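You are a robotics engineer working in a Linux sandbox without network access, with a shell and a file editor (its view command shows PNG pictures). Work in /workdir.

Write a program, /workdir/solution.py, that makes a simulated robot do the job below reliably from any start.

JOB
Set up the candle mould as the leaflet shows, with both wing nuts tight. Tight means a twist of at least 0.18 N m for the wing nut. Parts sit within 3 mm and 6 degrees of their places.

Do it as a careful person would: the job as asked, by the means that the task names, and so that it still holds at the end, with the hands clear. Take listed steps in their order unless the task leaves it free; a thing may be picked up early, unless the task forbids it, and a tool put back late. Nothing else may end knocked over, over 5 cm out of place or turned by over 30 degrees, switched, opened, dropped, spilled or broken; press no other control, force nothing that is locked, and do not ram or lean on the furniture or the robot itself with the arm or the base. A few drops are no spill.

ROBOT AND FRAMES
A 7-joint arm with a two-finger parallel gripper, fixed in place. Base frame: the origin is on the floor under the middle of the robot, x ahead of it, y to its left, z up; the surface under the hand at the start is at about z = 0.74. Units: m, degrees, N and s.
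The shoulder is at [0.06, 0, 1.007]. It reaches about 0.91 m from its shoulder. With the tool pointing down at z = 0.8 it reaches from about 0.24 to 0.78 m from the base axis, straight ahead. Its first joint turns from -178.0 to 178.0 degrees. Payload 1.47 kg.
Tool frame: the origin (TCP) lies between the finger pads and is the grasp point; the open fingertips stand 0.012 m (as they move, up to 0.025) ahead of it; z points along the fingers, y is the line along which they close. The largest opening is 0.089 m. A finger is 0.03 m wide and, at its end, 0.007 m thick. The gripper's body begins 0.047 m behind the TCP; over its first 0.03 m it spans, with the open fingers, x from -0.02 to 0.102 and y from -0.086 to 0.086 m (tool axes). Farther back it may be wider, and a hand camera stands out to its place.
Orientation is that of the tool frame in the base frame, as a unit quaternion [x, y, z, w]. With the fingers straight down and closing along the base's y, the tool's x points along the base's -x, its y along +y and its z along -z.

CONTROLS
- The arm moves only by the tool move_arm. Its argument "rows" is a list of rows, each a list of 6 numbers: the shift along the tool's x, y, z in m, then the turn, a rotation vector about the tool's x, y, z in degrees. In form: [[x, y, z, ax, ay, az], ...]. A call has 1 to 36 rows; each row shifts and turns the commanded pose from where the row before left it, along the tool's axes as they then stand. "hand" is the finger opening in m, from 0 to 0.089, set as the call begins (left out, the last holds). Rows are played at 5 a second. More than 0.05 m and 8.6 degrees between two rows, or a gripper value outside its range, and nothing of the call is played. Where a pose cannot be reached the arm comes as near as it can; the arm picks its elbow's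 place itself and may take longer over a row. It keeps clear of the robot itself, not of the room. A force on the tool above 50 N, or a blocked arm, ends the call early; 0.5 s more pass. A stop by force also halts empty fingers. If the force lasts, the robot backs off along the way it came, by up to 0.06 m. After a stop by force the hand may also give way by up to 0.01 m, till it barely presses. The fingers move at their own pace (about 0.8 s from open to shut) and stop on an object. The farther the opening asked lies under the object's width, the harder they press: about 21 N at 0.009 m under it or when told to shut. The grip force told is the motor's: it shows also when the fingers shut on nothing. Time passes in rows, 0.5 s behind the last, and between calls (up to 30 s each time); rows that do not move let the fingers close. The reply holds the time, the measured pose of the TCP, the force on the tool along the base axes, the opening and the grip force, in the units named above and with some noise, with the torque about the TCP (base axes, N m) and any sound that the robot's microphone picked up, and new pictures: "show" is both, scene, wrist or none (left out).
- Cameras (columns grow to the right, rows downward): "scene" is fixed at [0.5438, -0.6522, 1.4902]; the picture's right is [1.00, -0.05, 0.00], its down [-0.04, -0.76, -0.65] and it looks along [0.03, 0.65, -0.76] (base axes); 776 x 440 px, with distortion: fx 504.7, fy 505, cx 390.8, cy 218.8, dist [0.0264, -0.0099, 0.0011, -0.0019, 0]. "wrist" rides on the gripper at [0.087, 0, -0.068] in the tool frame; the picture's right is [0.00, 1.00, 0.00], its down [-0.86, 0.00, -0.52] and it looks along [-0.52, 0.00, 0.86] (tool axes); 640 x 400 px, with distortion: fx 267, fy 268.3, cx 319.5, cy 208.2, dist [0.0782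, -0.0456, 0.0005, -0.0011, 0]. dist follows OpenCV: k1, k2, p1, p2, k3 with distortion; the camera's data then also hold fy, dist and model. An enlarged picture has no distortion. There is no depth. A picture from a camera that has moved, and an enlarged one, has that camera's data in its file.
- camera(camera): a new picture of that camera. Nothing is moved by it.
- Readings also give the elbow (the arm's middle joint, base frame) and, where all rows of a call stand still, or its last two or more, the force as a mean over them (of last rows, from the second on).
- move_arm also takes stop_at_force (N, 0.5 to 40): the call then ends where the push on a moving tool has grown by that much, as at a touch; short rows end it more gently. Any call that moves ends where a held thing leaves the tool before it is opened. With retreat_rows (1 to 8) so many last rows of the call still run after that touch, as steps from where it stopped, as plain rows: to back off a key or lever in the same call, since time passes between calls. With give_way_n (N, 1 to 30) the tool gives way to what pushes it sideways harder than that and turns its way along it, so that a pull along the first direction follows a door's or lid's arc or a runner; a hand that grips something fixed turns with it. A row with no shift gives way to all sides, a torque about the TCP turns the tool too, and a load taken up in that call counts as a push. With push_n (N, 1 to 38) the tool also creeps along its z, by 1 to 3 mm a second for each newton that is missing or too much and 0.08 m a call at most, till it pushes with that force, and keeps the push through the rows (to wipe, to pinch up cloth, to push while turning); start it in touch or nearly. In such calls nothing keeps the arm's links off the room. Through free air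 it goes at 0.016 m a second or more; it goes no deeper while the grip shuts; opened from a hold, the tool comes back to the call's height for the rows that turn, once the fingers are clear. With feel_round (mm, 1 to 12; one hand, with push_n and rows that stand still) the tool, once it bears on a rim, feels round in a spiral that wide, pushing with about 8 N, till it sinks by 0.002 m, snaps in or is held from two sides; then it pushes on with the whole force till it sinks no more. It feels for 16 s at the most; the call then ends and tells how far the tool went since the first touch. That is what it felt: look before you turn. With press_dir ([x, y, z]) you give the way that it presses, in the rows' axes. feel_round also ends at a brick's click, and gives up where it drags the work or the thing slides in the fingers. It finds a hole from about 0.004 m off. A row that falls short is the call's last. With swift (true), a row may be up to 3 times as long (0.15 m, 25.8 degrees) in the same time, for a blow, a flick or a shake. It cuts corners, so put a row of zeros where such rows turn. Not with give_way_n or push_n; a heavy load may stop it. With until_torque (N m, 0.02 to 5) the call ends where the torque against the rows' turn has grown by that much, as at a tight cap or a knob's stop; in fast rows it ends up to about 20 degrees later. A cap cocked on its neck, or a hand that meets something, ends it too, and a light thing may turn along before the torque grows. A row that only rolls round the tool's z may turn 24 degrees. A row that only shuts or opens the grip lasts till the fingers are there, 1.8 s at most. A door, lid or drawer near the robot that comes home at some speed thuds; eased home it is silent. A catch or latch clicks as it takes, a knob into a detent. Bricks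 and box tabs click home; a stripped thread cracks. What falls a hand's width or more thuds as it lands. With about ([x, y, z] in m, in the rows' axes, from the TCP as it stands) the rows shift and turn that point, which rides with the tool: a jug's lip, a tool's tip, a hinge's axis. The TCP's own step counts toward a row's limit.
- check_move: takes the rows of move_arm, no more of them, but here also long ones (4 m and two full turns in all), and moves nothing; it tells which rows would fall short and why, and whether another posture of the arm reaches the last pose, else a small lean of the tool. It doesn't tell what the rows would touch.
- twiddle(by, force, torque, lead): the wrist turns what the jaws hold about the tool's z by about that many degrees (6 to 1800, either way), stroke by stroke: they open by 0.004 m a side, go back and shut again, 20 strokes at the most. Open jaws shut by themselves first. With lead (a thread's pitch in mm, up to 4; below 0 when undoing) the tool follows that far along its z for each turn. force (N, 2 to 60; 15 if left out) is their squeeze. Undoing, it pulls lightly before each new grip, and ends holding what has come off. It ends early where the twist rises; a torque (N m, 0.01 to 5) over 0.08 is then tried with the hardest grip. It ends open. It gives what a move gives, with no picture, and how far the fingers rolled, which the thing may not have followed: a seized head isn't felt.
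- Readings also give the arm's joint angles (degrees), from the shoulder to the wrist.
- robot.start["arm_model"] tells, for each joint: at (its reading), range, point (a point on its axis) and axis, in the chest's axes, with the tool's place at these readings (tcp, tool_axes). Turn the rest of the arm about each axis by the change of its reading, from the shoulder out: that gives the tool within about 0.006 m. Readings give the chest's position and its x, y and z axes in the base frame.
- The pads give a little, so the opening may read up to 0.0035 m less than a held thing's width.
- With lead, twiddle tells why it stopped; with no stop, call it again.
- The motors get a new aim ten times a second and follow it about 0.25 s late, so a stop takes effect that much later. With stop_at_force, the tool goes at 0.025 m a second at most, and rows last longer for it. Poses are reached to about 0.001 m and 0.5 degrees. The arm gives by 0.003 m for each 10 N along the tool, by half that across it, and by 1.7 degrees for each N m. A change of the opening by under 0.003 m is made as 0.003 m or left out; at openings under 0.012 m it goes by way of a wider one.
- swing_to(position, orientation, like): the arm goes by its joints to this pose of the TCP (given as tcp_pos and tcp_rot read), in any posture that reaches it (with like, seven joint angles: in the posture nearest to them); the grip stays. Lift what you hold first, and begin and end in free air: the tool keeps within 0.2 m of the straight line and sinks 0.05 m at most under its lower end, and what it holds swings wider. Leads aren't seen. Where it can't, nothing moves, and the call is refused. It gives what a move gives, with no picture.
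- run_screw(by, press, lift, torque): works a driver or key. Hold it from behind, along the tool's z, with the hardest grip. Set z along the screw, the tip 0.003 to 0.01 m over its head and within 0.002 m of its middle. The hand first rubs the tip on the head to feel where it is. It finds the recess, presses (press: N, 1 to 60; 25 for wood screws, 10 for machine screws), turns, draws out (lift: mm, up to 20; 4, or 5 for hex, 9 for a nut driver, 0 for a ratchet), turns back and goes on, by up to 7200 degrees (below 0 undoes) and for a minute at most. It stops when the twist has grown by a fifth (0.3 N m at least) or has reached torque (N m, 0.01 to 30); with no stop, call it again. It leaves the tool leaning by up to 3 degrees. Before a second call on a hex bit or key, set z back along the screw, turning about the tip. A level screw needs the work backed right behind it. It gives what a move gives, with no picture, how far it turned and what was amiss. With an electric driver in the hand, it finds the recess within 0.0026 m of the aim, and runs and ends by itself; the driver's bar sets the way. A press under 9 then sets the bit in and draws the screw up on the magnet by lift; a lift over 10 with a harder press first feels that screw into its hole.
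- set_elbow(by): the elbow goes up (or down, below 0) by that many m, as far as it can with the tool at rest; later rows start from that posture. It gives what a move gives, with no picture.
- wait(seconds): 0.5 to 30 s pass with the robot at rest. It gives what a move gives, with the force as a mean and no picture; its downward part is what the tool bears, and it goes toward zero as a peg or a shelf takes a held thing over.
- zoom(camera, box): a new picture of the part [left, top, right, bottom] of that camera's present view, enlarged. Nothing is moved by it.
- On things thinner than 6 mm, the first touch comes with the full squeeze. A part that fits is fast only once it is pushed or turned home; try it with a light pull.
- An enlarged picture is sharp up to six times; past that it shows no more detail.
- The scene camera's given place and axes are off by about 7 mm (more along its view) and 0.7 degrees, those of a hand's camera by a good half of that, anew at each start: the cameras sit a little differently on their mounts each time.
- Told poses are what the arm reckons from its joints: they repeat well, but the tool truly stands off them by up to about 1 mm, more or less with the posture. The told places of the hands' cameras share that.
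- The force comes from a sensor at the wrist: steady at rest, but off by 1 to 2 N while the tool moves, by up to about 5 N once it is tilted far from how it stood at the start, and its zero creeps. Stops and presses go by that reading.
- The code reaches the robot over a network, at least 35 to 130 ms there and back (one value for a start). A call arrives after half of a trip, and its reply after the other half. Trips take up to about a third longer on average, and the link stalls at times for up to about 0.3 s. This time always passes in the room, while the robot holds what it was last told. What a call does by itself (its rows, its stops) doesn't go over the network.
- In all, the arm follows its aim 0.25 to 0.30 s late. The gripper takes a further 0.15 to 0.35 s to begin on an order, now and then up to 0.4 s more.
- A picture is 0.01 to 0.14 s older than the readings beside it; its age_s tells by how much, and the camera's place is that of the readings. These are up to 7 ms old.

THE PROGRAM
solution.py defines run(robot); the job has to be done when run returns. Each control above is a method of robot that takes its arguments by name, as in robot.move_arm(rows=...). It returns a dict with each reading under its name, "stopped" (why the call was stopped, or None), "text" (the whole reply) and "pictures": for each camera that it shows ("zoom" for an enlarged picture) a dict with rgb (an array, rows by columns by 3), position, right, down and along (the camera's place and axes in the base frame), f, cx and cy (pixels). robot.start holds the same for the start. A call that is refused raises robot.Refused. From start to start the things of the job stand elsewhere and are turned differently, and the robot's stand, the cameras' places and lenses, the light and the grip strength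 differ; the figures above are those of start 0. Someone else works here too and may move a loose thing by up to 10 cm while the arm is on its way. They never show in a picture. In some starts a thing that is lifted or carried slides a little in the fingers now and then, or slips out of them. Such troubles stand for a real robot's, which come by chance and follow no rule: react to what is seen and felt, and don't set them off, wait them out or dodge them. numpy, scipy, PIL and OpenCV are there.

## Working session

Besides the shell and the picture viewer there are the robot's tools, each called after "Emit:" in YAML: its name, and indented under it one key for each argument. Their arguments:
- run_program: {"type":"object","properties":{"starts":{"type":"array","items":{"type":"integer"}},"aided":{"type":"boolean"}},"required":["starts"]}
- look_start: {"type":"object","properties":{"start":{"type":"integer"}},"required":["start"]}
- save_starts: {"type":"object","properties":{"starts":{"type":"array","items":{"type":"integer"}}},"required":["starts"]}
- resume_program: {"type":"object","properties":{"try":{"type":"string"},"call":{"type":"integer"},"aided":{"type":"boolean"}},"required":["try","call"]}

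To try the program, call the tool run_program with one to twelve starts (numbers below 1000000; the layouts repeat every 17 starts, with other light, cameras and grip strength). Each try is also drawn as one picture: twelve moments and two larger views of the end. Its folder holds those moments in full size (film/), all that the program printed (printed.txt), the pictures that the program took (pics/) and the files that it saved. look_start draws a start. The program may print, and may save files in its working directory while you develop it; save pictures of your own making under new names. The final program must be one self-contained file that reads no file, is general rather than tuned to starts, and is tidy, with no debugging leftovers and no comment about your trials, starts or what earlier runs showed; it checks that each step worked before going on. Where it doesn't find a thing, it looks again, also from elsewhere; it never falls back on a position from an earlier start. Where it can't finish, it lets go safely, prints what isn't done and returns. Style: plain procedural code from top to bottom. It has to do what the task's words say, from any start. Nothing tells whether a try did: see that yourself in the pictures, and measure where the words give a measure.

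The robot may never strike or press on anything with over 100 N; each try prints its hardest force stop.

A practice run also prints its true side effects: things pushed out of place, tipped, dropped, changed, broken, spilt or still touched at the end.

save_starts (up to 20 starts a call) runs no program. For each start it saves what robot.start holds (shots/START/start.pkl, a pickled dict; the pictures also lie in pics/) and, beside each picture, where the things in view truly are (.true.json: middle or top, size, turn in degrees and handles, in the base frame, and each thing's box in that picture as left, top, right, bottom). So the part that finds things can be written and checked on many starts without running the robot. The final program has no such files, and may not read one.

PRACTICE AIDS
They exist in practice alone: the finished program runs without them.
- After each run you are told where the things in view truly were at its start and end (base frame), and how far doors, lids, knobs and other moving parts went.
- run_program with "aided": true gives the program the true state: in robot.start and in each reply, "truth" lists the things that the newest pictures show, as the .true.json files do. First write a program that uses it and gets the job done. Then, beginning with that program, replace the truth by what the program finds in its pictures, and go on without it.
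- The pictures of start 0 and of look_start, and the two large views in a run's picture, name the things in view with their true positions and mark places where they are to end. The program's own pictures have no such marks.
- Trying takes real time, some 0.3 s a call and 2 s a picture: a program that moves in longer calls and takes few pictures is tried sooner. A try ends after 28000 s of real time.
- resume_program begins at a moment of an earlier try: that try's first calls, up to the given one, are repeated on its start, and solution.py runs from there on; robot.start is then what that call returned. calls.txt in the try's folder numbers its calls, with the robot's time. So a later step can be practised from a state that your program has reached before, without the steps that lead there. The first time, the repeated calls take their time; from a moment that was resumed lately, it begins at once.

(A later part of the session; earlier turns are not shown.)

```bash
cd /workdir && cat src/f_task.py
```

```text
# ---------------------------------------------------------------- picking up and setting down

def sight(name):
    """Checks from the hand's present place that the thing is still there; if it is not, finds it again."""
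    thing = THINGS[name]
    play, span = (10, 10, 0.2, 4, 4, 20) if thing['kind'] == 'nut' else ON_TABLE, 0.005
    if thing['on'] == 'block':
        play, span = (0.7, 0.7, 0.5, 1.5, 1.5, 0.1), 0.002
        if not refresh('block', [snap(corners_of('block'))], ON_TABLE, 0.005):
            seek('block')
            return False
    pics = [snap(corners_of(name), 0.015)]
    if out_of_view(name, pics) or refresh(name, pics, play, span) and refresh(name, pics, play, 0.0015):
        return True
    seek(name)
    return False


def back_out(name, out):
    """Leaves a thing that the fingers missed; if it is not the first miss, it has to be found anew."""
    rise(0.05, out=out)
    if THINGS[name]['misses'] > 1:
        THINGS[name]['pose'] = None
    return False


def pick(name, plan):
    """Takes the thing with the planned grip; tells whether it is in the hand."""
    thing = THINGS[name]
    planned = thing['pose']
    thing['misses'] += 1
    out = way_out(planned @ plan['pose'], plan)
    travel(shift(*0.05 * out) @ planned @ plan['pose'], hand=plan['open'])
    if not sight(name):
        return False
    if 'round' in thing['kind'] or thing['kind'] == 'pin':
        thing['pose'] = thing['pose'] @ turn(z=rotvec(inv(thing['pose']) @ planned)[2])
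    was, now = (apply(pose, MODELS[thing['kind']]['middle']) for pose in (planned, thing['pose']))
    spin = rotvec(thing['pose'] @ inv(planned))
    if norm(now - was) > 0.008 or norm(spin * [2, 2, 1]) > 8:
        return False
    tool = shift(*now) @ turn(z=spin[2]) @ shift(*-was) @ planned @ plan['pose']
    low = thing['kind'] in ('nut', 'pin') and lowest(tool, plan) < floor_of(name) + 0.003
    glide(line(S['aim'], shift(*0.03 * out) @ tool))
    if sink(0.026 if low else 0.03, 6, 0.005, out) and S['tool'][2, 3] > tool[2, 3] + 0.005:
        return back_out(name, out)
    if low:
        sink(0.01, 2.5, 0.001, out)
    set_hand(plan['shut'])
    if not plan['shut'] + 0.0025 < S['width'] < plan['width'] + 0.004:
        set_hand(plan['open'])
        return back_out(name, out)
    pose = inv(S['tool']) @ thing['pose']
    pose[1, 3] -= apply(pose, apply(plan['pose'], reach_of_tips(plan['width']) * UP))[1]
    S['held'] = dict(name=name, pose=pose, grip=plan, tries=0)
    thing.update(pose=None, on=None, strayed=False)
    rise(0.05 if plan['use'] == 'spare' else 0.03, 0.006, out)
    return True


def load_corners():
    return apply(S['tool'] @ S['held']['pose'], MODELS[THINGS[S['held']['name']]['kind']]['V'])


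def measure_load(pic):
    """Finds anew how the thing lies in the hand. It may have slid downward between the pads or, less likely,
    have swung there; the grip squashes a seal."""
    held = S['held']
    kind, tool, width = THINGS[held['name']]['kind'], pic['tool'], held['grip']['width']
    squash = np.diag([1, min(1, S['width'] / width) if 'seal' in kind else 1, 1, 1])
    bare, covers = [dict(pic, riders=[(hand_model(min(S['width'], width - 0.001)), tool)])], covering()
    pads = tool @ shift(z=reach_of_tips(S['width']) - 0.008) @ turn(y=np.degrees(np.arctan2(-tool[2, 0], -tool[2, 2])))
    play, fits = (0.7, 0.5, 4, 8 if held['grip']['skew'] else 1, 1.5, 2), []
    for drop, (aside, swing) in product(range(0, 30 if MODELS[kind]['radius'] > 0.045 else 9, 4),
                                        ((0, 0), (4, 0), (-4, 0), (0, 6), (0, -6), (0, 12), (0, -12))):
        start = twist(np.array([aside, 0, drop, 0, swing, 0]), pads) @ tool @ squash @ held['pose']
        pose, share = fit(bare, kind, start, play, 0.003, covers, pads)
        moved = inv(pads) @ pose @ inv(tool @ squash @ held['pose']) @ pads
        fits.append((share - min(0.2, (drop / 10 + abs(aside) + norm(rotvec(moved))) * 0.015), pose))
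    pose, share = fit(bare, kind, max(fits, key=lambda f: f[0])[1], play, 0.001, covers, pads)
    if share > SEEN:
        pose = inv(tool) @ pose
        held['pose'] = placed(turn(*rotvec(inv(squash) @ pose)), pose[:3, 3])
        pic['riders'][1] = MODELS[kind], tool @ held['pose']
    return share > SEEN


def let_go():
    held, S['held'] = S['held'], None
    put(held['name'], S['tool'] @ held['pose'])
    THINGS[held['name']]['misses'] = 0
    set_hand(held['grip']['open'])


def set_down(spot):
    """Sets the held thing on the table at that pose.
    A nut rolls or rights itself, and from a spare grip anything may topple: these have to be found anew."""
    name, grip = S['held']['name'], S['held']['grip']
    travel(shift(z=0.025) @ spot @ inv(S['held']['pose']))
    if grip['use'] != 'spare':
        measure_load(snap(load_corners()))
    tool = spot @ inv(S['held']['pose'])
    if strain(tool) < 100 and lowest(tool, grip) > S['table'] - 0.002 and grip['use'] != 'spare':
        glide(line(S['aim'], shift(z=0.008) @ tool))
    sink(0.028 if grip['use'] == 'spare' else 0.04, 3)
    check_grip()
    let_go()
    put(name, placed(spot, [*THINGS[name]['pose'][:2, 3], spot[2, 3]]))
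    THINGS[name]['moved'] = True
    if grip['use'] == 'spare' or name in NUTS:
        THINGS[name]['pose'] = None
    rise(0.05, out=way_out(S['aim'], grip))


def grip_as_it_is():
    return dict(S['held']['grip'], pose=inv(S['held']['pose']), cost=0)


def put_aside():
    """Empties the hand: the thing goes to a free spot, as gently as its grip allows."""
    held = S['held']
    plan = plan_move(held['name'], [grip_as_it_is()], room())
    pose = S['tool'] @ held['pose']
    foot = pose[2, 3] - load_corners()[:, 2].min()
    set_down(plan['spot'] if plan else placed(pose, free_spots(held['name'])[0] + foot * UP))


# ---------------------------------------------------------------- putting things into their places

def seat_error(name):
    """How far a thing is from its place: sideways and upward in metres, and its tilt."""
    thing = THINGS[name]
    off = inv(THINGS[thing['onto']]['pose'] @ thing['at']) @ thing['pose']
    return norm(off[:2, 3]), off[2, 3], tilt(off)


def centre_on_stud(name, pics):
    """Trims the base's noted pose so that it is exact at the top of this nut's stud."""
    stud = THINGS['base']['pose'] @ shift(x=THINGS[name]['at'][0, 3])
    pose, share = fit(pics, 'stud', stud, (1, 1, 0.01, 0.01, 0.01, 0.01), 0.001, covering('base'))
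    if share > SEEN:
        put('base', pose @ inv(stud) @ THINGS['base']['pose'])


def line_up(name, seat, gap, pics):
    """Holds the thing gap above its way in, and measures both it and what it goes onto."""
    thing = THINGS[name]
    for _ in range(3):
        goal = THINGS[thing['onto']]['pose'] @ seat
        tool = shift(z=thing['entry'] + gap) @ goal @ inv(S['held']['pose'])
        final = np.array([shift(z=thing['slack']) @ goal @ inv(S['held']['pose'])])
        if strain(tool) + crowding(body_points(final, S['width']), [height_map(0)])[0] >= 100:
            break
        if norm(tool[:2, 3] - S['aim'][:2, 3]) > 0.015:
            travel(tool)
        else:
            glide(line(S['aim'], tool))
        way_in = apply(goal, np.array([0 * UP, thing['entry'] * UP]))
        pics.append(snap(np.vstack([load_corners(), way_in]), min(gap, 0.02)))
        if not measure_load(pics[-1]):
            pics.pop()
        elif any(refresh(below, pics, (1, 1, 0.4, 0.05, 0.05, 0.3), 0.002) or out_of_view(below, pics)
                 for below in (thing['onto'], 'base')):
            if name in NUTS:
                centre_on_stud(name, pics)
            return
        else:
            pics.clear()
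            seek('base')
    raise RuntimeError(f'the {name} could not be lined up')


def insert(name, seat):
    """Lowers the held thing into its place, and lets go of it once it is both felt and seen to be in.
    If it stops short it is tried a little to the sides, and with a little more slack each time."""
    thing, pics = THINGS[name], []
    if 'tube' in name:
        line_up(name, seat, ABOVE_PIN, [])
    line_up(name, seat, 0.032, pics)
    for attempt, nudge in enumerate(((0, 0), (0, 0), (1, 0), (-1, 0), (0, 1), (0, -1), (2, 0), (-2, 0))):
        line_up(name, seat, 0.02 if name in NUTS else 0.012, pics)
        goal = THINGS[thing['onto']]['pose'] @ seat
        tool = goal @ inv(S['held']['pose'])
        tool = shift(*0.0007 * np.array(nudge) @ [unit(tool[:2, 0]), unit(tool[:2, 1])]) @ tool
        glide(line(S['aim'], shift(z=thing['entry'] + 0.002) @ tool, 0.005))
        sink(thing['entry'] + 0.005, 4, 0.0015)
        check_grip()
        if 0.001 < S['tool'][2, 3] - tool[2, 3] < thing['entry'] - 0.0015 and thing['push']:
            sink(S['tool'][2, 3] - tool[2, 3] + thing['push'] / 1500, thing['push'], 0.002)
            check_grip()
        left = S['tool'][2, 3] - tool[2, 3]
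        if left < thing['slack'] + 0.0002 * attempt:
            measure_load(snap(load_corners()))
            if norm((S['tool'] @ S['held']['pose'] - goal)[:3, 3]) < thing['slack'] + 0.004:
                let_go()
                thing['on'] = thing['onto']
                put(name, shift(z=max(0, left)) @ goal)
                rise(0.04)
                return
        rise(max(0.002, thing['entry'] + 0.006 - left), 0.005)
    raise RuntimeError(f'the {name} did not go in')


def press(name, force):
    """Presses a seal or a tube home with the fingertips; the aim draws inward as the loaded arm gives outward.
    Tells whether there was room for it."""
    width, roll = 0.0 if 'seal' in name else 0.036, angle(np.array([1, 0, 0]), S['aim'][:3, 0], UP)
    top = [*THINGS[name]['pose'][:2, 3], corners_of(name)[:, 2].max() + reach_of_tips(width)]
    turns = np.arange(-180, 180, 10)
    tools = np.array([placed(turn(z=roll + more) @ turn(x=180), top) for more in turns])
    cost = strain(tools) + abs(turns) / 60 + crowding(body_points(shift(z=-0.004) @ tools, width), room(name))
    tool = tools[np.argmin(cost)]
    if cost.min() >= 100:
        return False
    if norm(rotvec(inv(S['aim']) @ tool)) > 12 or norm(S['aim'][:2, 3] - top[:2]) > 0.02:
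        travel(shift(z=0.04) @ tool, hand=width)
    glide(line(S['aim'], shift(z=0.015) @ tool), hand=width)
    sink(0.02, 4, 0.003)
    way = force / 1200 * np.array([*-0.25 * unit(tool[:2, 3] - SHOULDER[:2]), -1])
    follow(line(S['aim'], shift(*way) @ S['aim'], 0.0025), stop_at_force=force)
    glide(line(S['aim'], shift(z=0.01) @ tool, 0.01))
    rise(0.03, hand=0.036)
    return True


def look_over(name):
    """Looks at a thing on the mould and notes where it truly is; tells whether it was seen."""
    thing = THINGS[name]
    pics = [snap(corners_of(name), 0.02)]
    refresh(thing['onto'], pics, (0.5, 0.5, 0.3, 0.05, 0.05, 0.2), 0.0015)
    play = (0.7, 0.7, 3, 2, 2, 10 if name in NUTS else 2)
    return refresh(name, pics, play, 0.005) and refresh(name, pics, play, 0.0015)


def settle(name):
    """Checks a thing in its place, and presses it home if it stands high. A fault has to show from three sides."""
    thing, views = THINGS[name], list(VIEWS[:2])
    forces = [22, 36, 36] if 'seal' in name or 'tube' in name else []
    while True:
        seen = look_over(name)
        if seen and on_its_way_in(name):
            _, above, lean = seat_error(name)
            if above < thing['tolerance'] and lean < (8 if name in NUTS else 3) or held_down(name):
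                thing['done'] = True
                return
            if forces and press(name, forces.pop(0)):
                continue
        if not views:
            thing.update(pose=thing['pose'] if seen else None, on=None)
            raise RuntimeError(f'the {name} does not sit right')
        go_and_see(middle_of(name), 0.22, *views.pop(), name=name)


def held_down(name):
    """Whether a later part keeps the fingers off this seal or tube; the nuts then press it home."""
    return bool(riding_on(name)) or 'tube' in name and THINGS['bridge']['on'] == 'base'


def on_its_way_in(name):
    aside, above, lean = seat_error(name)
    return aside < 0.004 and above < THINGS[name]['entry'] + ('round' in name) * 0.001 - 0.0005 and lean < 12


def deliver():
    """Takes the held thing to where its plan says. After a failure it is planned anew from how the thing lies
    in the hand; after two it is put aside, to be taken anew."""
    held = S['held']
    name, plan = held['name'], held['grip']
    held['tries'] += 1
    if held['tries'] == 2 and 'seat' in plan:
        plan = plan_insertion(name, [grip_as_it_is()], room())
    if held['tries'] > 2 or not plan:
        put_aside()
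    elif 'seat' in plan:
        insert(name, plan['seat'])
        settle(name)
    else:
        set_down(plan['spot'])


def recover(name):
    """Finds a thing that is lost. It may have fallen into its place."""
    thing = THINGS[name]
    seek(name)
    if thing['onto'] and THINGS[thing['onto']]['pose'] is not None and on_its_way_in(name):
        thing['on'] = thing['onto']


def check_mould():
    """Looks whether a mishap has shifted the base or a part that stands open on it; such a part is no longer done."""
    pics = []
    for view in VIEWS[1:3]:
        go_and_see(middle_of('base'), 0.3, *view, name='base')
        pics.append(snap(corners_of('base')))
    if not refresh('base', pics, ON_TABLE, 0.005):
        seek('base')
    for name in riding_on('base'):
        kind, pose = THINGS[name]['kind'], THINGS[name]['pose']
        share, count = support(pics, kind, pose, covering(name))
        if share < FOUND and count > support(pics, kind, pose, [])[1] / 2:
            THINGS[name]['done'] = False
    S['mishap'] = False


def work_on(names):
    """Takes one of these things and puts it into its place, or where it is easier to take.
    A thing that has strayed comes first, as it may lie in the others' way; else the easiest does."""
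    for name in names:
        if THINGS[name]['on'] == THINGS[name]['onto']:
            go_and_see(middle_of(name), name=name)
            return settle(name)
    plans = {name: plan for name in names if (plan := plan_for(name))}
    if not plans:
        raise LookupError(f'the {names[0]} lies where the hand cannot take it')
    name = min(plans, key=lambda name: (not THINGS[name]['strayed'], plans[name]['cost']))
    if pick(name, plans[name]):
        deliver()


# ---------------------------------------------------------------- the wing nuts

def over_nut(name, height, roll):
    """The upright tool over a nut's stud, with its TCP height above the bridge's top."""
    p = apply(THINGS['base']['pose'] @ THINGS[name]['at'], (height - 0.006) * UP)
    return placed(turn(z=azimuth(p)) @ turn(x=180) @ turn(z=roll), p)


def see_nut(name):
    """Looks at a nut on its stud: the tool's roll that closes along its wings, and how far it has yet to go down."""
    thing = THINGS[name]
    travel(over_nut(name, 0.065, 0), hand=0.054)
    pics = [snap(corners_of(name), 0.012)]
    refresh('base', pics, (0.7, 0.7, 0.3, 0.05, 0.05, 0.2), 0.002)
    seat, play = THINGS['base']['pose'] @ thing['at'], (0.2, 0.2, 3, 0.2, 0.2, 15)
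    pose = max((fit(pics, 'nut', seat @ shift(z=z) @ turn(z=yaw), play, 0.003, covering(name))
                for z in (0, -0.003, -0.006) for yaw in range(0, 180, 20)), key=lambda f: f[1])[0]
    put(name, pose)
    centre_on_stud(name, pics)
    pose, share = fit(pics, 'nut', pose, play, 0.0015, covering(name))
    put(name, pose)
    if share < SEEN:
        thing.update(pose=None, on=None, done=False)
        raise RuntimeError(f'the {name} is not on its stud')
    return angle(over_nut(name, 0, 0)[:3, 1], pose[:3, 0], -UP), seat_error(name)[1] + 0.006


def rolls(degrees, step, lead=0.0):
    """Poses that roll the tool about its z, following a thread of this lead."""
    angles = np.linspace(0, degrees, int(abs(degrees) / step) + 2)[1:]
    return [S['aim'] @ shift(z=lead * a / 360) @ turn(z=a) for a in angles]


def reach_nut(name, height, roll, opening):
    """Lowers the open fingers round a nut; tells whether they got there."""
    follow(rolls(roll - polar(S['aim'])[5], 23), hand=opening)
    tool = over_nut(name, height, roll)
    glide(line(S['aim'], shift(z=0.02) @ tool))
    return not sink(0.02, 5, 0.004) or S['tool'][2, 3] < tool[2, 3] + 0.002


def run_down(name, roll, strokes):
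    """Spins the free nut down by its wing tips, half a turn a stroke."""
    roll = (roll + 150) % 180 - 150
    if reach_nut(name, 0.0315, roll, 0.054):
        for stroke in range(strokes):
            if stroke:
                follow([S['aim']] * 3 + rolls(-180, 23, PITCH), hand=0.054)
            set_hand(0.028)
            if S['width'] < 0.036 or follow(rolls(180 if stroke else 90 - roll, 23, PITCH), until_torque=0.15):
                break
    set_hand(0.054)
    rise(0.025)


def tighten(name, roll):
    """Takes the nut by the flats of its wings and turns it on; returns the twist that it then withstands."""
    held = 0.0
    if reach_nut(name, 0.0122 + reach_of_tips(0.0045), (roll + 90 + 150) % 180 - 150, 0.018):
        rest = S['reply']['torque'][2]
        set_hand(0.0)
        if S['width'] > 0.003 and follow(rolls(125, 3.5, PITCH), until_torque=TWIST):
            follow([S['aim'] @ turn(z=2)] * 3)
            held = S['reply']['torque'][2] - rest
    set_hand(0.02)
    rise(0.025)
    return held


def fasten(names):
    """Turns the higher of the loose nuts further down, so that the bridge stays level."""
    name = max(names, key=lambda name: seat_error(name)[1] - THINGS[name]['tight'])
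    roll, height = see_nut(name)
    strokes = int((height - 0.0005) / (PITCH / 2))
    if strokes > 0:
        run_down(name, roll, strokes)
    else:
        THINGS[name]['tight'] += tighten(name, roll) > 0.22
    put(name, shift(z=-max(strokes, 0.7) * PITCH / 2) @ THINGS[name]['pose'])


# ---------------------------------------------------------------- the job

def list_things():
    """Every part with what it goes onto and where. Heights above that place: entry, where its way in begins;
    short, where the fingers can take it no further; slack, where they may let go; tolerance, where it may end.
    push is the force that it may take."""
    def add(name, kind, onto=None, x=0, z=0, entry=0, short=0, slack=0, tolerance=0, push=0):
        THINGS[name] = dict(kind=kind, onto=onto, at=shift(x / 1000, 0, z / 1000), entry=entry / 1000,
                            short=shift(z=short / 1000), slack=slack / 1000, tolerance=tolerance / 1000, push=push,
                            pose=None, last=None, on=None, done=False, moved=False, strayed=False, misses=0, tight=0)

    THINGS.clear()
    for name in ('base', 'leaflet', 'block'):
        add(name, name)
    for shape in SIDES:
        seal = f'{shape} seal'
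        add(seal, seal, 'base', SEAT_X[shape], 15, entry=6.2, short=4, slack=5.1, tolerance=1.3)
        add(f'{shape} pin', 'pin', seal, 0, 13, entry=12, slack=2, tolerance=2.5, push=20)
        add(f'{shape} tube', f'{shape} tube', seal, 0, 16, entry=9, slack=6, tolerance=1.3, push=16)
    add('bridge', 'bridge', 'base', 0, 111, entry=28, slack=2, tolerance=1.5, push=8)
    for name, x in zip(NUTS, STUD_X):
        add(name, 'nut', 'base', x, 131, entry=8, slack=3.5, tolerance=3)


def what_is_left():
    """The parts that are not yet in their places, and the nuts that have not yet twice withstood the twist."""
    return ([name for step in STEPS for name in THINGS if step in name and not THINGS[name]['done']],
            [name for name in NUTS if THINGS[name]['tight'] < 2])


def next_move():
    """Does the next piece of the job, in the leaflet's order."""
    unplaced, loose = what_is_left()
    lost = [name for name, thing in THINGS.items() if thing['pose'] is None]
    if S['held'] and 'base' not in lost:
        deliver()
    elif any(THINGS[name]['last'] is None for name in lost):
        find_things()
    elif lost:
        recover(lost[0])
    elif S['mishap']:
        check_mould()
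    elif unplaced:
        work_on([name for name in unplaced if name.split()[-1] == unplaced[0].split()[-1]])
    else:
        fasten(loose)


def withdraw():
    """Leaves the hand empty, open and high above the table."""
    for _ in range(3):
        try:
            if S['held']:
                put_aside()
            travel(HOME, hand=0.06)
            return
        except (RuntimeError, ValueError, S['robot'].Refused) as trouble:
            print('while withdrawing:', trouble)


def run(robot):
    list_things()
    S.update(robot=robot, held=None, mishap=False, surveys=0, table=TABLE, mount_error=np.eye(4))
    keep(robot.start)
    S['lens'] = picture_record(robot.start['pictures']['wrist'], S['tool'], [])
    swing_home()
    for _ in range(120):
        if not any(what_is_left()):
            break
        try:
            next_move()
        except (RuntimeError, ValueError, robot.Refused) as trouble:
            print('trying again:', trouble)
            S['mishap'] = True
        except LookupError as trouble:
            print('giving up:', trouble)
            break
    withdraw()
    unplaced, loose = what_is_left()
    if unplaced or loose:
        print('not in place:', ', '.join(unplaced) or 'nothing', '- not tight:', ', '.join(loose) or 'nothing')
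    else:
        print('the mould is set up and both nuts are tight')
```

```bash
cd /workdir && cat src/d_plan.py src/e_seek.py
```

```text
# ---------------------------------------------------------------- choosing grips

def grip(point, heading, pitch, width, depth, aside=0, skew=0, cost=0.0, use='move'):
    """A grip in the thing's frame: the point lies depth behind the fingertips and aside of the pads' middle.
    With a final grip the thing can be put into its place; the others serve to move or turn it first."""
    pose = (shift(*np.array(point) / 1000) @ turn(z=heading) @ turn(y=pitch) @ turn(x=180 + skew)
            @ shift(-aside / 1000, 0, depth / 1000 - reach_of_tips(width / 1000)))
    margin = 7 if use == 'spare' else 10.5 if width == 40 else 16
    return dict(pose=pose, width=width / 1000, open=min(88.5, width + margin) / 1000,
                shut=0.0 if use == 'spare' else max(0, width - 12) / 1000, skew=skew, cost=cost, use=use)


def prism_grips(kind):
    n, grips = SIDES[kind.split()[0]], []
    for heading in range(0, 360, 180 // n if n <= 6 else 15):
        corners = n <= 6 and heading % (360 // n) != 0
        width = 46 / np.cos(np.pi / n) if corners else 46
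        if 'tube' in kind:
            grips += [grip((0, 0, 72), heading, pitch, width, depth, cost=3 * corners + (22 - depth) / 8,
                           use='final' if not corners and abs(pitch) <= 20 and depth > 6 else 'move')
                      for pitch, depth in product([*range(-60, 61, 5), *range(-130, 131, 20)], (22, 14, 6))]
            grips += [grip((0, 0, z), heading, side * pitch, width, depth, cost=3 * corners + (38 - depth) / 8 + more)
                      for (z, more), side, pitch, depth in product(((50, 0), (30, 0), (12, 2)), (-1, 1),
                                                                   range(30, 151, 15), (14, 6))]
            continue
        grips += [grip((0, 0, 10.5), heading, pitch, width, depth, aside,
                       cost=3 * corners + abs(aside) / 16 + (14 - depth) / 10)
                  for pitch in range(-180, 180, 10) for depth, aside in ((14, 0), (6, 0), (5, 7), (5, -7))]
        for pitch, aside in product((-10, -5, 0, 5, 10), (-9, -5, 0, 5, 9)):
            lean = np.sin(np.radians(pitch))
            if not corners and (n <= 6 or abs(aside) < 9):
                grips.append(grip((0, 0, 13), heading, pitch, width, 10.3 - 15 * abs(lean) + aside * lean, aside,
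                                  cost=abs(pitch) / 10 + abs(aside) / 9, use='final'))
    return grips


def grips_for(kind):
    if kind == 'bridge':
        grips = [grip((x, 0, 8 + abs(skew) / 5), heading, pitch, 20, 5 - abs(skew) / 8, 8 * np.sign(pitch), skew,
                      cost=abs(x) / 40 + abs(skew) / 7, use='final' if x == pitch == skew == 0 else 'move')
                 for x, heading, pitch, skew in product((0, -35, 35), (0, 180), range(-30, 31, 10),
                                                        (0, -5, 5, -10, 10, -15, 15))]
        on_edge = [grip((0, 0, 10), heading, 0, 14, 5.5, use='spare') for heading in (0, 180)]
        return grips + [dict(g, pose=shift(z=0.007) @ turn(x=side) @ g['pose']) for g in on_edge for side in (-90, 90)]
    if kind == 'pin':
        return ([grip((0, 0, 82), heading, pitch, 4.8, 16, cost=abs(pitch) / 20, use='final')
                 for heading, pitch in product(range(0, 360, 15), range(-45, 21, 5))]
                + [grip((0, 0, z), heading, side * pitch, 4.8, 3.5, -side * aside,
                        cost=abs(pitch - 95) / 30 + abs(z - 62) / 25, use='final' if side < 0 and z > 40 else 'move')
                   for z, heading, side in product((30, 48, 62, 80), range(0, 360, 15), (-1, 1))
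                   for pitch, aside in ((60, 11.5), (65, 11), (75, 9), (85, 5), (95, 0), (105, -5), (120, -11))])
    if kind == 'nut':
        grips = [grip((0, 0, 12), heading, side * pitch, 40, depth, -side * aside,
                      cost=cost + 2 * (side > 0), use='final' if aside >= 0 else 'move')
                 for heading, side in product((-90, 90), (-1, 1))
                 for pitch, depth, aside, cost in ((0, 9, 0, 0), (20, 5, 0, 1), (60, 5, 8, 1), (70, 5, 6, 0),
                                                   (80, 5, 9, 0.5), (87, 5, 7, 1), (89, 5, -5, 0))]
        return grips + [grip((0, 0, 12), heading, side * (90 + lean), 40, 5.5 - abs(lean) / 40,
                             side * np.clip(lean * 0.6, -9, 9), skew, cost=abs(skew) / 3)
                        for heading, side, lean, skew in product((-90, 90), (-1, 1), range(-40, 51, 10),
                                                                 (0, -4, 4, -8, 8))]
    return prism_grips(kind)


def spare_grips(name):
    """Level pinches on any part of a thing that lies awkwardly, in the base frame.
    A pinch is good if the pads meet the thing opposite each other, well inside their edges and near its middle."""
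    m, grips = MODELS[THINGS[name]['kind']], []
    P = 1000 * apply(THINGS[name]['pose'], m['fine'][::1 + len(m['fine']) // 3000])
    middle, step = P.mean(0), 180 * m['radius']
    x, y = np.linalg.svd(P[:, :2] - middle[:2], full_matrices=False)[2][0]
    for heading, pitch in product(np.degrees(np.arctan2(y, x)) + np.arange(0, 360, 15), range(-50, 51, 10)):
        axes = turn(z=heading) @ turn(y=pitch)
        Q = apply(inv(axes), P - middle)
        for along in np.arange(Q[:, 0].min() - 8, Q[:, 0].max() + 8, step):
            strip = Q[abs(Q[:, 0] - along) < 15]
            for tip in strip[:, 2].max() - np.array([6, 9, 12, 16, 22]):
                part = strip[strip[:, 2] > tip]
                low, high = part[:, 1].min(), part[:, 1].max()
                touch = np.array([part[part[:, 1] < low + 1].mean(0), part[part[:, 1] > high - 1].mean(0)])
                askew = np.ptp(touch, axis=0) @ [1, 0, 2]
                hold = min(15 - abs(touch[:, 0] - along).max(), touch[:, 2].min() - tip)
                if 3 < high - low < 78 and askew < 26 and hold > 2:
                    grips.append(grip(middle + apply(axes, np.array([along, (low + high) / 2, tip])), heading, pitch,
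                                      3 * np.ceil((high - low) / 3), 0, use='spare',
                                      cost=askew / 5 + abs(touch[:, 0].mean()) / 20 + 12 / hold + 2))
    return grips + [dict(g, open=min(0.0885, g['open'] + 0.008), cost=g['cost'] - 2) for g in grips]


def lowest(tools, grip):
    """The height of the open or shut hand's lowest point; its body counts with a margin."""
    corners = np.vstack([hand_model(grip[state])['corners'] for state in ('width', 'open')])
    return (apply(tools, corners)[..., 2] - 0.1 * np.maximum(0, -corners[:, 2])).min(-1)


def way_out(tool, grip):
    """The direction in which the hand leaves a grip: upward or, from a spare one, backward."""
    return -tool[:3, 2] if grip['use'] == 'spare' else UP


def floor_of(name):
    return max(S['table'], corners_of(name)[:, 2].min() - 0.0005)


def pick_options(name, maps, spare=False):
    """The usable grips on the thing where it is, the easiest first; none lifts it into the bridge.
    A nut that has rolled onto one wing is taken with level fingers, which must reach down to that wing."""
    kind, pose, misses = (THINGS[name][key] for key in ('kind', 'pose', 'misses'))
    if 'grips' not in MODELS[kind]:
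        MODELS[kind]['grips'] = grips_for(kind)
    rolled = np.degrees(np.arctan(pose[2, 0] / pose[2, 1])) if kind == 'nut' and abs(pose[2, 1]) > 0.8 else 0
    frame, family = shift(z=-abs(rolled) / 8000) @ pose @ turn(z=-0.96 * rolled), MODELS[kind]['grips']
    if spare:
        frame, family = np.eye(4), spare_grips(name)
    options, roof = [], height_map(0.004, name, *THINGS.keys() - {'bridge'})
    for alike in sorted({(g['width'], g['open'], g['use']) for g in family}):
        grips = [g for g in family if (g['width'], g['open'], g['use']) == alike]
        tools = frame @ np.array([g['pose'] for g in grips])
        lift = np.maximum(0, floor_of(name) + (0 if kind in ('nut', 'pin') else 0.0015) - lowest(tools, grips[0]))
        tools[:, 2, 3] += lift
        lean = 180 - tilt(tools)
        cost = (np.array([g['cost'] for g in grips]) + strain(tools) + (lean / 35) ** 2
                + (800 + 250 * abs(rolled)) * lift + misses * np.random.default_rng(misses).random(len(grips))
                + 100 * ((lean > 62) | (lift > 0.003 - abs(rolled) / 10000) | (abs(tools[:, 2, 1]) > 0.45)))
        order, usable = np.argsort(cost)[:(cost < 100).sum()], []
        while len(order) and len(usable) < 6:
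            some, order = order[:500], order[500:]
            away = np.array([shift(*0.05 * way_out(tool, grips[0])) for tool in tools[some]])
            cost[some] += (np.max([crowding(body_points(T, grips[0]['open']), maps)
                                   for T in (tools[some], away @ tools[some])], axis=0)
                           + crowding(apply(away @ pose, MODELS[kind]['coarse']), [roof]))
            usable += [dict(grips[i], pose=inv(pose) @ tools[i], cost=cost[i]) for i in some if cost[i] < 100]
        options += usable
    return sorted(options, key=lambda g: g['cost'])


def plan_insertion(name, options, maps):
    """The easiest final grip, with the way round that the thing is to sit."""
    thing, plans, bare = THINGS[name], [], [height_map(0, name)]
    period = {'pin': 15, 'nut': 15}.get(thing['kind'], MODELS[thing['kind']]['period'])
    seats = np.array([thing['at'] @ turn(z=yaw) for yaw in range(0, 360, period)])
    for option in [g for g in options if g['use'] == 'final']:
        if any(plan['total'] <= option['cost'] for plan in plans):
            break
        tools = thing['short'] @ THINGS[thing['onto']]['pose'] @ seats @ option['pose']
        cost = (strain(tools) + crowding(body_points(tools, option['open']), maps)
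                + crowding(body_points(tools, option['width']), bare))
        if cost.min() < 100:
            plans.append(dict(option, seat=seats[np.argmin(cost)], total=option['cost'] + cost.min()))
    return min(plans, key=lambda plan: plan['total'], default=None)


def free_spots(name):
    """A few clear places on the table within easy reach."""
    clear = cv2.distanceTransform((height_map(0, name) == 0).astype(np.uint8), cv2.DIST_L2, 5) * MAP_CELL
    P = np.array([apply(turn(z=heading), np.array([radius, 0, 0])) + [*SHOULDER[:2], S['table']]
                  for heading, radius in product(range(-48, 49, 6), (0.36, 0.41, 0.46, 0.51, 0.56, 0.61))])
    P = P[P[:, 0] > 0.38]
    score = (np.minimum(clear[map_cells(P)], 0.15) - 0.05 * norm(P - THINGS[name]['last'][:3, 3], axis=1)
             - 0.2 * abs(norm(P[:, :2] - SHOULDER[:2], axis=1) - 0.48))
    return P[np.argsort(-score)[:4]]


def ways_to_lie(name, option):
    """Turns in which the thing may be set down with this grip, each with a cost. A nut is best stood on its foot,
    or so nearly that it rights itself. From a spare grip a thing is set down as it lay; only a bridge on its edge
    and a nut on its wings are tipped, so that they fall over."""
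    kind, tool = THINGS[name]['kind'], option['pose']
    if option['use'] == 'spare':
        pose = THINGS[name]['last']
        tip = {'bridge': 50 * (abs(pose[2, 2]) < 0.6), 'nut': 30 * (pose[2, 2] < -0.8)}.get(kind, 0)
        return [(pose @ turn(x=degrees), 0) for degrees in {-tip, tip}]
    lies = {'pin': {95.2: 0}, 'nut': {0: 0, 15: 1, 30: 2, 90: 14}, 'bridge': {0: 0}}.get(kind, {0: 0, 90: 8})
    level = turn(z=angle(tool[:3, 1] * [1, 1, 0], np.array([0, -1, 0]), UP))
    return [(turn(y=pitch) @ level, cost) for tip, cost in lies.items() for pitch in {-tip, tip}]


def plan_move(name, options, maps):
    """The easiest way to set the thing down at a free spot, so that it is easier to take from there."""
    m, spots, ways, plans = MODELS[THINGS[name]['kind']], free_spots(name), [], []
    for option in options:
        for rest, cost in ways_to_lie(name, option):
            rest = placed(rest, (0, 0, 0))
            rest = placed(rest, [*-apply(rest, m['middle'])[:2], -apply(rest, m['V'])[:, 2].min()])
            tool = rest @ option['pose']
            if option['use'] == 'spare':
                rest[2, 3] -= min(0, lowest(tool, option))
            if tilt(tool) > 118 and lowest(rest @ option['pose'], option) > -0.001:
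                ways.append((option['cost'] + cost + ((180 - tilt(tool)) / 35) ** 2, option, rest))
    for tried, (cost, option, rest) in enumerate(sorted(ways, key=lambda way: way[0])):
        if tried >= (12 if plans else 60):
            break
        poses = np.array([shift(*p) @ turn(z=azimuth(p) + yaw) @ rest for p in spots for yaw in range(0, 360, 30)])
        tools, load = poses @ option['pose'], [apply(inv(option['pose']), m['coarse'])]
        cost = (cost + strain(tools) + crowding(body_points(tools, option['open'], load), maps)
                + 2 * abs((poses[:, :2, 2] * unit(poses[:, :2, 3] - SHOULDER[:2])).sum(1))
                + np.repeat(np.arange(len(spots)), 12) * 0.1)
        if cost.min() < 100:
            plans.append(dict(option, spot=poses[np.argmin(cost)], total=cost.min()))
    return min(plans, key=lambda plan: plan['total'], default=None)


def plan_for(name):
    """Straight into its place if that is easy, else to a free spot first; None if neither will do.
    A spare grip is for when the usual ones do not reach it or keep missing it."""
    maps, thing = room(name), THINGS[name]
    options = pick_options(name, maps)
    plan = plan_insertion(name, options, maps)
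    patience = 20 if thing['on'] or thing['moved'] else 8 if name in NUTS else 4
    if not plan or plan['cost'] > options[0]['cost'] + patience:
        plan = plan_move(name, options, maps) or plan
    if not plan or thing['misses'] % 4 == 3:
        plan = plan_move(name, pick_options(name, maps, spare=True), maps) or plan
    return plan


# ---------------------------------------------------------------- looking

def snap(points=None, margin=0.01):
    """A picture from the wrist camera, enlarged on these points, or of its whole view."""
    box = [0, 0, 640, 400]
    if points is not None:
        lens = dict(S['lens'], tool=S['tool'])
        u = np.clip(project(lens, np.atleast_2d(points)), 0, [640, 400])
        rim = margin * lens['f'] / norm(np.atleast_2d(points).mean(0) - camera_pose(lens)[:3, 3])
        half = np.clip(((np.ptp(u, axis=0) / 2 + rim) / [1.6, 1]).max(), 34, 200) * np.array([1.6, 1])
        middle = np.clip((u.min(0) + u.max(0)) / 2, half, [640, 400] - half)
        box = [int(v) for v in (*middle - half, *middle + half)]
    view = S['robot'].zoom(camera='wrist', box=box)['pictures']['zoom']
    riders = [(hand_model(S['width']), S['tool'])]
    if S['held']:
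        riders.append((MODELS[THINGS[S['held']['name']]['kind']], S['tool'] @ S['held']['pose']))
    return picture_record(view, S['tool'], riders)


def corners_of(name):
    return apply(THINGS[name]['pose'], MODELS[THINGS[name]['kind']]['V'])


def middle_of(name):
    return apply(THINGS[name]['pose'], MODELS[THINGS[name]['kind']]['middle'])


def viewpoint(point, distance, heading, lean):
    T = turn(z=azimuth(point) + heading) @ turn(y=-lean) @ turn(x=180)
    return placed(T, point - apply(T, LENS + distance * np.array([-0.34, 0, 0.94])))


def go_and_see(point, distance=0.22, heading=0, lean=20, name=None):
    """Takes the camera as near to this view of the point as it can get with the arm at ease and nothing in between.
    With a load it keeps farther off."""
    distance += 0.12 * bool(S['held'])
    choices = np.array(list(product((0, 0.05, 0.1), (0, -45, 45, -90, 90), (0, -15, 15, -30, 30))))
    tools = np.array([viewpoint(point, distance + more, heading + aside, lean + dip) for more, aside, dip in choices])
    around = point + 0.012 * np.array([(1, 0, 0), (0, 1, 0), (-1, 0, 0), (0, -1, 0)])
    blocked = [np.mean(sum(hidden(m, apply(inv(T), eye), apply(inv(T), around)) for m, T in covering(name)) > 0)
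               for eye in apply(tools, LENS[None])[:, 0]]
    travel(tools[np.argmin(strain(tools) + crowding(body_points(tools, S['width'], load_points()), room())
                           + abs(choices) @ [15, 0.015, 0.05] + 2.5 * np.array(blocked))])


def riding_on(name):
    return [n for other, t in THINGS.items() if t['on'] == name for n in (other, *riding_on(other))]


def put(name, pose):
    """Notes a thing's new pose; what stands on it goes along."""
    thing = THINGS[name]
    for other in riding_on(name):
        if THINGS[other]['pose'] is not None:
            THINGS[other]['pose'] = pose @ inv(thing['last']) @ THINGS[other]['pose']
    thing.update(pose=pose, last=pose)


def refresh(name, pics, play, span):
    """Fits a thing anew near its noted pose and, while in doubt, from a little to each side of it.
    Tells whether the pictures show it there."""
    thing, fits = THINGS[name], []
    for x, y in ((0, 0), (0.002, 0), (-0.002, 0), (0, 0.002), (0, -0.002)):
        pose, share = fit(pics, thing['kind'], shift(x, y) @ thing['pose'], play, span, covering(name))
        fits.append((pose, share - 0.1 * bool(x or y)))
        if fits[-1][1] > SURE + 0.05:
            break
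    pose, share = max(fits, key=lambda f: f[1])
    if share > SEEN:
        put(name, pose)
    return share > SEEN


def out_of_view(name, pics):
    """Whether the pictures show too little of the thing's place to tell if it is there."""
    return support(pics, THINGS[name]['kind'], THINGS[name]['pose'], covering(name))[1] < 30


def candidates(pics, name, box, rests=None, cell=0.002, count=4):
    """Poses of the thing in the box, the best first, each with the support of the edges that no other thing explains.
    It lies on the box's floor in one of the rests or, without them, in any way and at any height."""
    thing, riders = THINGS[name], riding_on(name)
    kind, covers = thing['kind'], covering(name, *riders)
    alike, fits = [cover for cover in covers if cover[0] is MODELS[kind]], []
    pics = [brass_only(unexplained(pic, alike)) if kind == 'pin' else unexplained(pic, covers) for pic in pics]
    if rests:
        poses = likely_poses(pics, kind, rests, *box, cell, covers, count)
    else:
        poses = likely_poses(pics, kind, MODELS[kind]['leans'], *box, cell,
                             covering(*THINGS.keys() - {'leaflet'}), count)
    for pose in poses:
        pose = nearest_twin(name, pose)
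        along = covers + [(m, pose @ inv(thing['last']) @ T) for m, T in covering(*THINGS.keys() - riders)]
        pose, share = fit(pics, kind, pose, ON_TABLE if rests else ANYHOW, 2.5 * cell, along)
        in_view = support(pics, kind, pose, covers)[1] / max(1, support(pics, kind, pose, [])[1])
        fits.append((pose, share * min(1, 0.7 * max(2, len(pics)) * in_view)))
    return sorted(fits, key=lambda f: -f[1])


def best_poses(pics, name, box, cell, count):
    """Tries each way of lying on the table and, while none fits well, on the mould's plate and in all other ways.
    A seal is also tried in its seat, where the rim's edges would mask its own."""
    thing, m, fits = THINGS[name], MODELS[THINGS[name]['kind']], []
    for level in (S['table'], S['table'] + PLATE, None):
        if fits and (fits[0][1] > SURE or box is TABLE_TOP or not m['leans']):
            break
        if level:
            floor, each = [[x, y, level] for x, y, _ in box], max(3, count // len(m['rests']))
            fits += [f for rest in m['rests'] for f in candidates(pics, name, floor, [rest], cell, each)]
        else:
            fits += candidates(pics, name, box, None, cell, count)
        fits.sort(key=lambda f: -f[1])
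    if 'seal' in name and THINGS['base']['pose'] is not None:
        seat = THINGS['base']['pose'] @ thing['at']
        if (box[0] < seat[:3, 3])[:2].all() and (seat[:3, 3] < box[1])[:2].all():
            fits.append(fit(pics, thing['kind'], seat, (1, 1, 3, 3, 3, 3), 0.004, covering(name)))
    return sorted(fits, key=lambda f: -f[1])


def inspect(name, point):
    """Looks closely and from several sides for the thing round a point; notes it if it is there."""
    kind, pics = THINGS[name]['kind'], []
    radius = MODELS[kind]['radius']
    point = np.array([*point[:2], max(point[2], S['table'] + min(radius, 0.04) - 0.012)])
    for view, hopeless, enough in zip(VIEWS, (0, 0.3, 0.35, 0), (1, SURE, FOUND + 0.05, FOUND)):
        go_and_see(point, 0.17 + radius, *view)
        pics.append(snap(point, radius + 0.025))
        if len(pics) > 1:
            cell = np.clip(radius / 20, 0.0013, 0.003)
            pose, share = best_poses(pics, name, point + [[-0.022], [0.022]], cell, 16)[0]
            if share > enough:
                put(name, pose)
                refresh(name, pics, (2, 2, 2, 2, 2, 3), 0.0015)
                return True
            if share < hopeless:
                break
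            if share > SEEN:
                point = apply(pose, MODELS[kind]['middle'])
    return False


def nearest_twin(name, pose):
    """Of the poses that look alike, the one that suits the job."""
    thing = THINGS[name]
    if 'tube' in thing['kind'] and pose[:3, 2] @ [*unit(pose[:2, 3] - SHOULDER[:2]), -5] > 0:
        return pose @ shift(z=0.08) @ turn(x=180)
    if name == 'bridge' and pose[2, 2] < 0:
        return pose @ shift(z=0.014) @ turn(x=180)
    if name in ('block', 'base') and thing['last'] is not None and pose[:3, 0] @ thing['last'][:3, 0] < 0:
        return pose @ turn(z=180)
    return pose


def survey():
    """Pictures of the whole table, from other places each time."""
    pics, aside = [], (0, 8, -8)[S['surveys'] % 3]
    S['surveys'] += 1
    for heading, radius, lean in np.array([(0, 0.45, 20), (-35, 0.45, 20), (-36, 0.7, 25), (-12, 0.7, 25),
                                           (12, 0.7, 25), (36, 0.7, 25), (38, 0.45, 20)]) + [aside, 0, 0]:
        T = turn(z=heading) @ turn(y=-lean) @ turn(x=180)
        eye = apply(turn(z=heading), np.array([radius, 0, 1.1])) + [*SHOULDER[:2], 0]
        travel(placed(T, eye - apply(T, LENS)), None if S['held'] else 0.0)
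        pics.append(snap())
    return pics


def hints(pics, name, box):
    """Places that are worth a closer look for the thing, the likeliest first."""
    m, places = MODELS[THINGS[name]['kind']], []
    if name not in NUTS or box is not TABLE_TOP:
        fits = best_poses(pics, name, box, np.clip(m['radius'] / 15, 0.002, 0.004), 12)
        places = [apply(pose, m['middle']) for pose, share in fits if share > 0.2][:8]
    apart = []
    for some in (places, blobs(pics, *box, covering(name, *riding_on(name)), 3)):
        for place in some:
            if len(apart) < (2 if some is places else 4) and all(norm(place - other) > 0.018 for other in apart):
                apart.append(place)
    return apart


def seek(name, pics=None):
    """Finds a thing that is not where it was: first round its last place, then on the whole table."""
    thing = THINGS[name]
    thing.update(pose=None, on=None, done=False, moved=False, strayed=True)
    for heading in (0, None, 40, -40):
        if heading is None or thing['last'] is None:
            box, views, pics = TABLE_TOP, pics or survey(), None
        else:
            point = np.array([*apply(thing['last'], MODELS[thing['kind']]['middle'])[:2], S['table'] + 0.02])
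            box, views = point + [[-0.14, -0.14, -0.016], [0.14, 0.14, 0.13]], []
            for aside, lean in VIEWS:
                go_and_see(point, 0.3, heading + aside, lean)
                views.append(snap(point, 0.16))
        if any(inspect(name, place) for place in hints(views, name, box)):
            return
    raise LookupError(f'the {name} was not found')


def find_base(pics):
    """Finds the mould's base, and from views all round it how the camera truly sits on the hand."""
    pose = candidates(pics, 'base', TABLE_TOP, MODELS['base']['rests'], 0.004, 3)[0][0]
    put('base', pose)
    middle, views, results = pose[:3, 3] + 0.04 * UP, list(pics), []
    for heading, lean in ((90, 0), (0, 40), (0, 0), (-90, 20), (-140, 0)):
        travel(viewpoint(middle, 0.28, heading, lean))
        views.append(snap(middle, 0.13))
    for yaw in (0, 180):
        S['mount_error'], fitted = np.eye(4), pose @ turn(z=yaw)
        for span in (0.012, 0.002):
            fitted, share = fit(views, 'base', fitted, (10, 10, 3, 0.05, 0.05, 10), span, [],
                                mount_play=(5, 5, 5, 0.6, 0.6, 0.6))
        results.append((share, fitted, S['mount_error']))
    share, pose, S['mount_error'] = max(results, key=lambda result: result[0])
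    S['table'] = pose[2, 3]
    put('base', pose)
    return share > FOUND


def find_things():
    list_things()
    S.update(mount_error=np.eye(4), table=TABLE)
    for _ in range(3):
        pics = survey()
        if find_base(pics):
            break
    else:
        raise LookupError('the base was not found')
    for name in ('leaflet', 'block', 'bridge', *(f'{s} {part}' for part in ('tube', 'seal') for s in reversed(SIDES))):
        cell = 0.004 if name == 'leaflet' else 0.002
        pose = candidates(pics, name, TABLE_TOP * [1, 1, 0] + S['table'] * UP, MODELS[name]['rests'][:1], cell, 6)[0][0]
        put(name, fit(pics, name, pose, ON_TABLE, 0.004, covering())[0])
        if name == 'block':
            for i, shape in enumerate(SIDES):
                put(f'{shape} pin', THINGS[name]['pose'] @ shift(0.05 * (i - 1), 0, 0.004))
                THINGS[f'{shape} pin']['on'] = name
    for name in NUTS:
        seek(name, pics)
```

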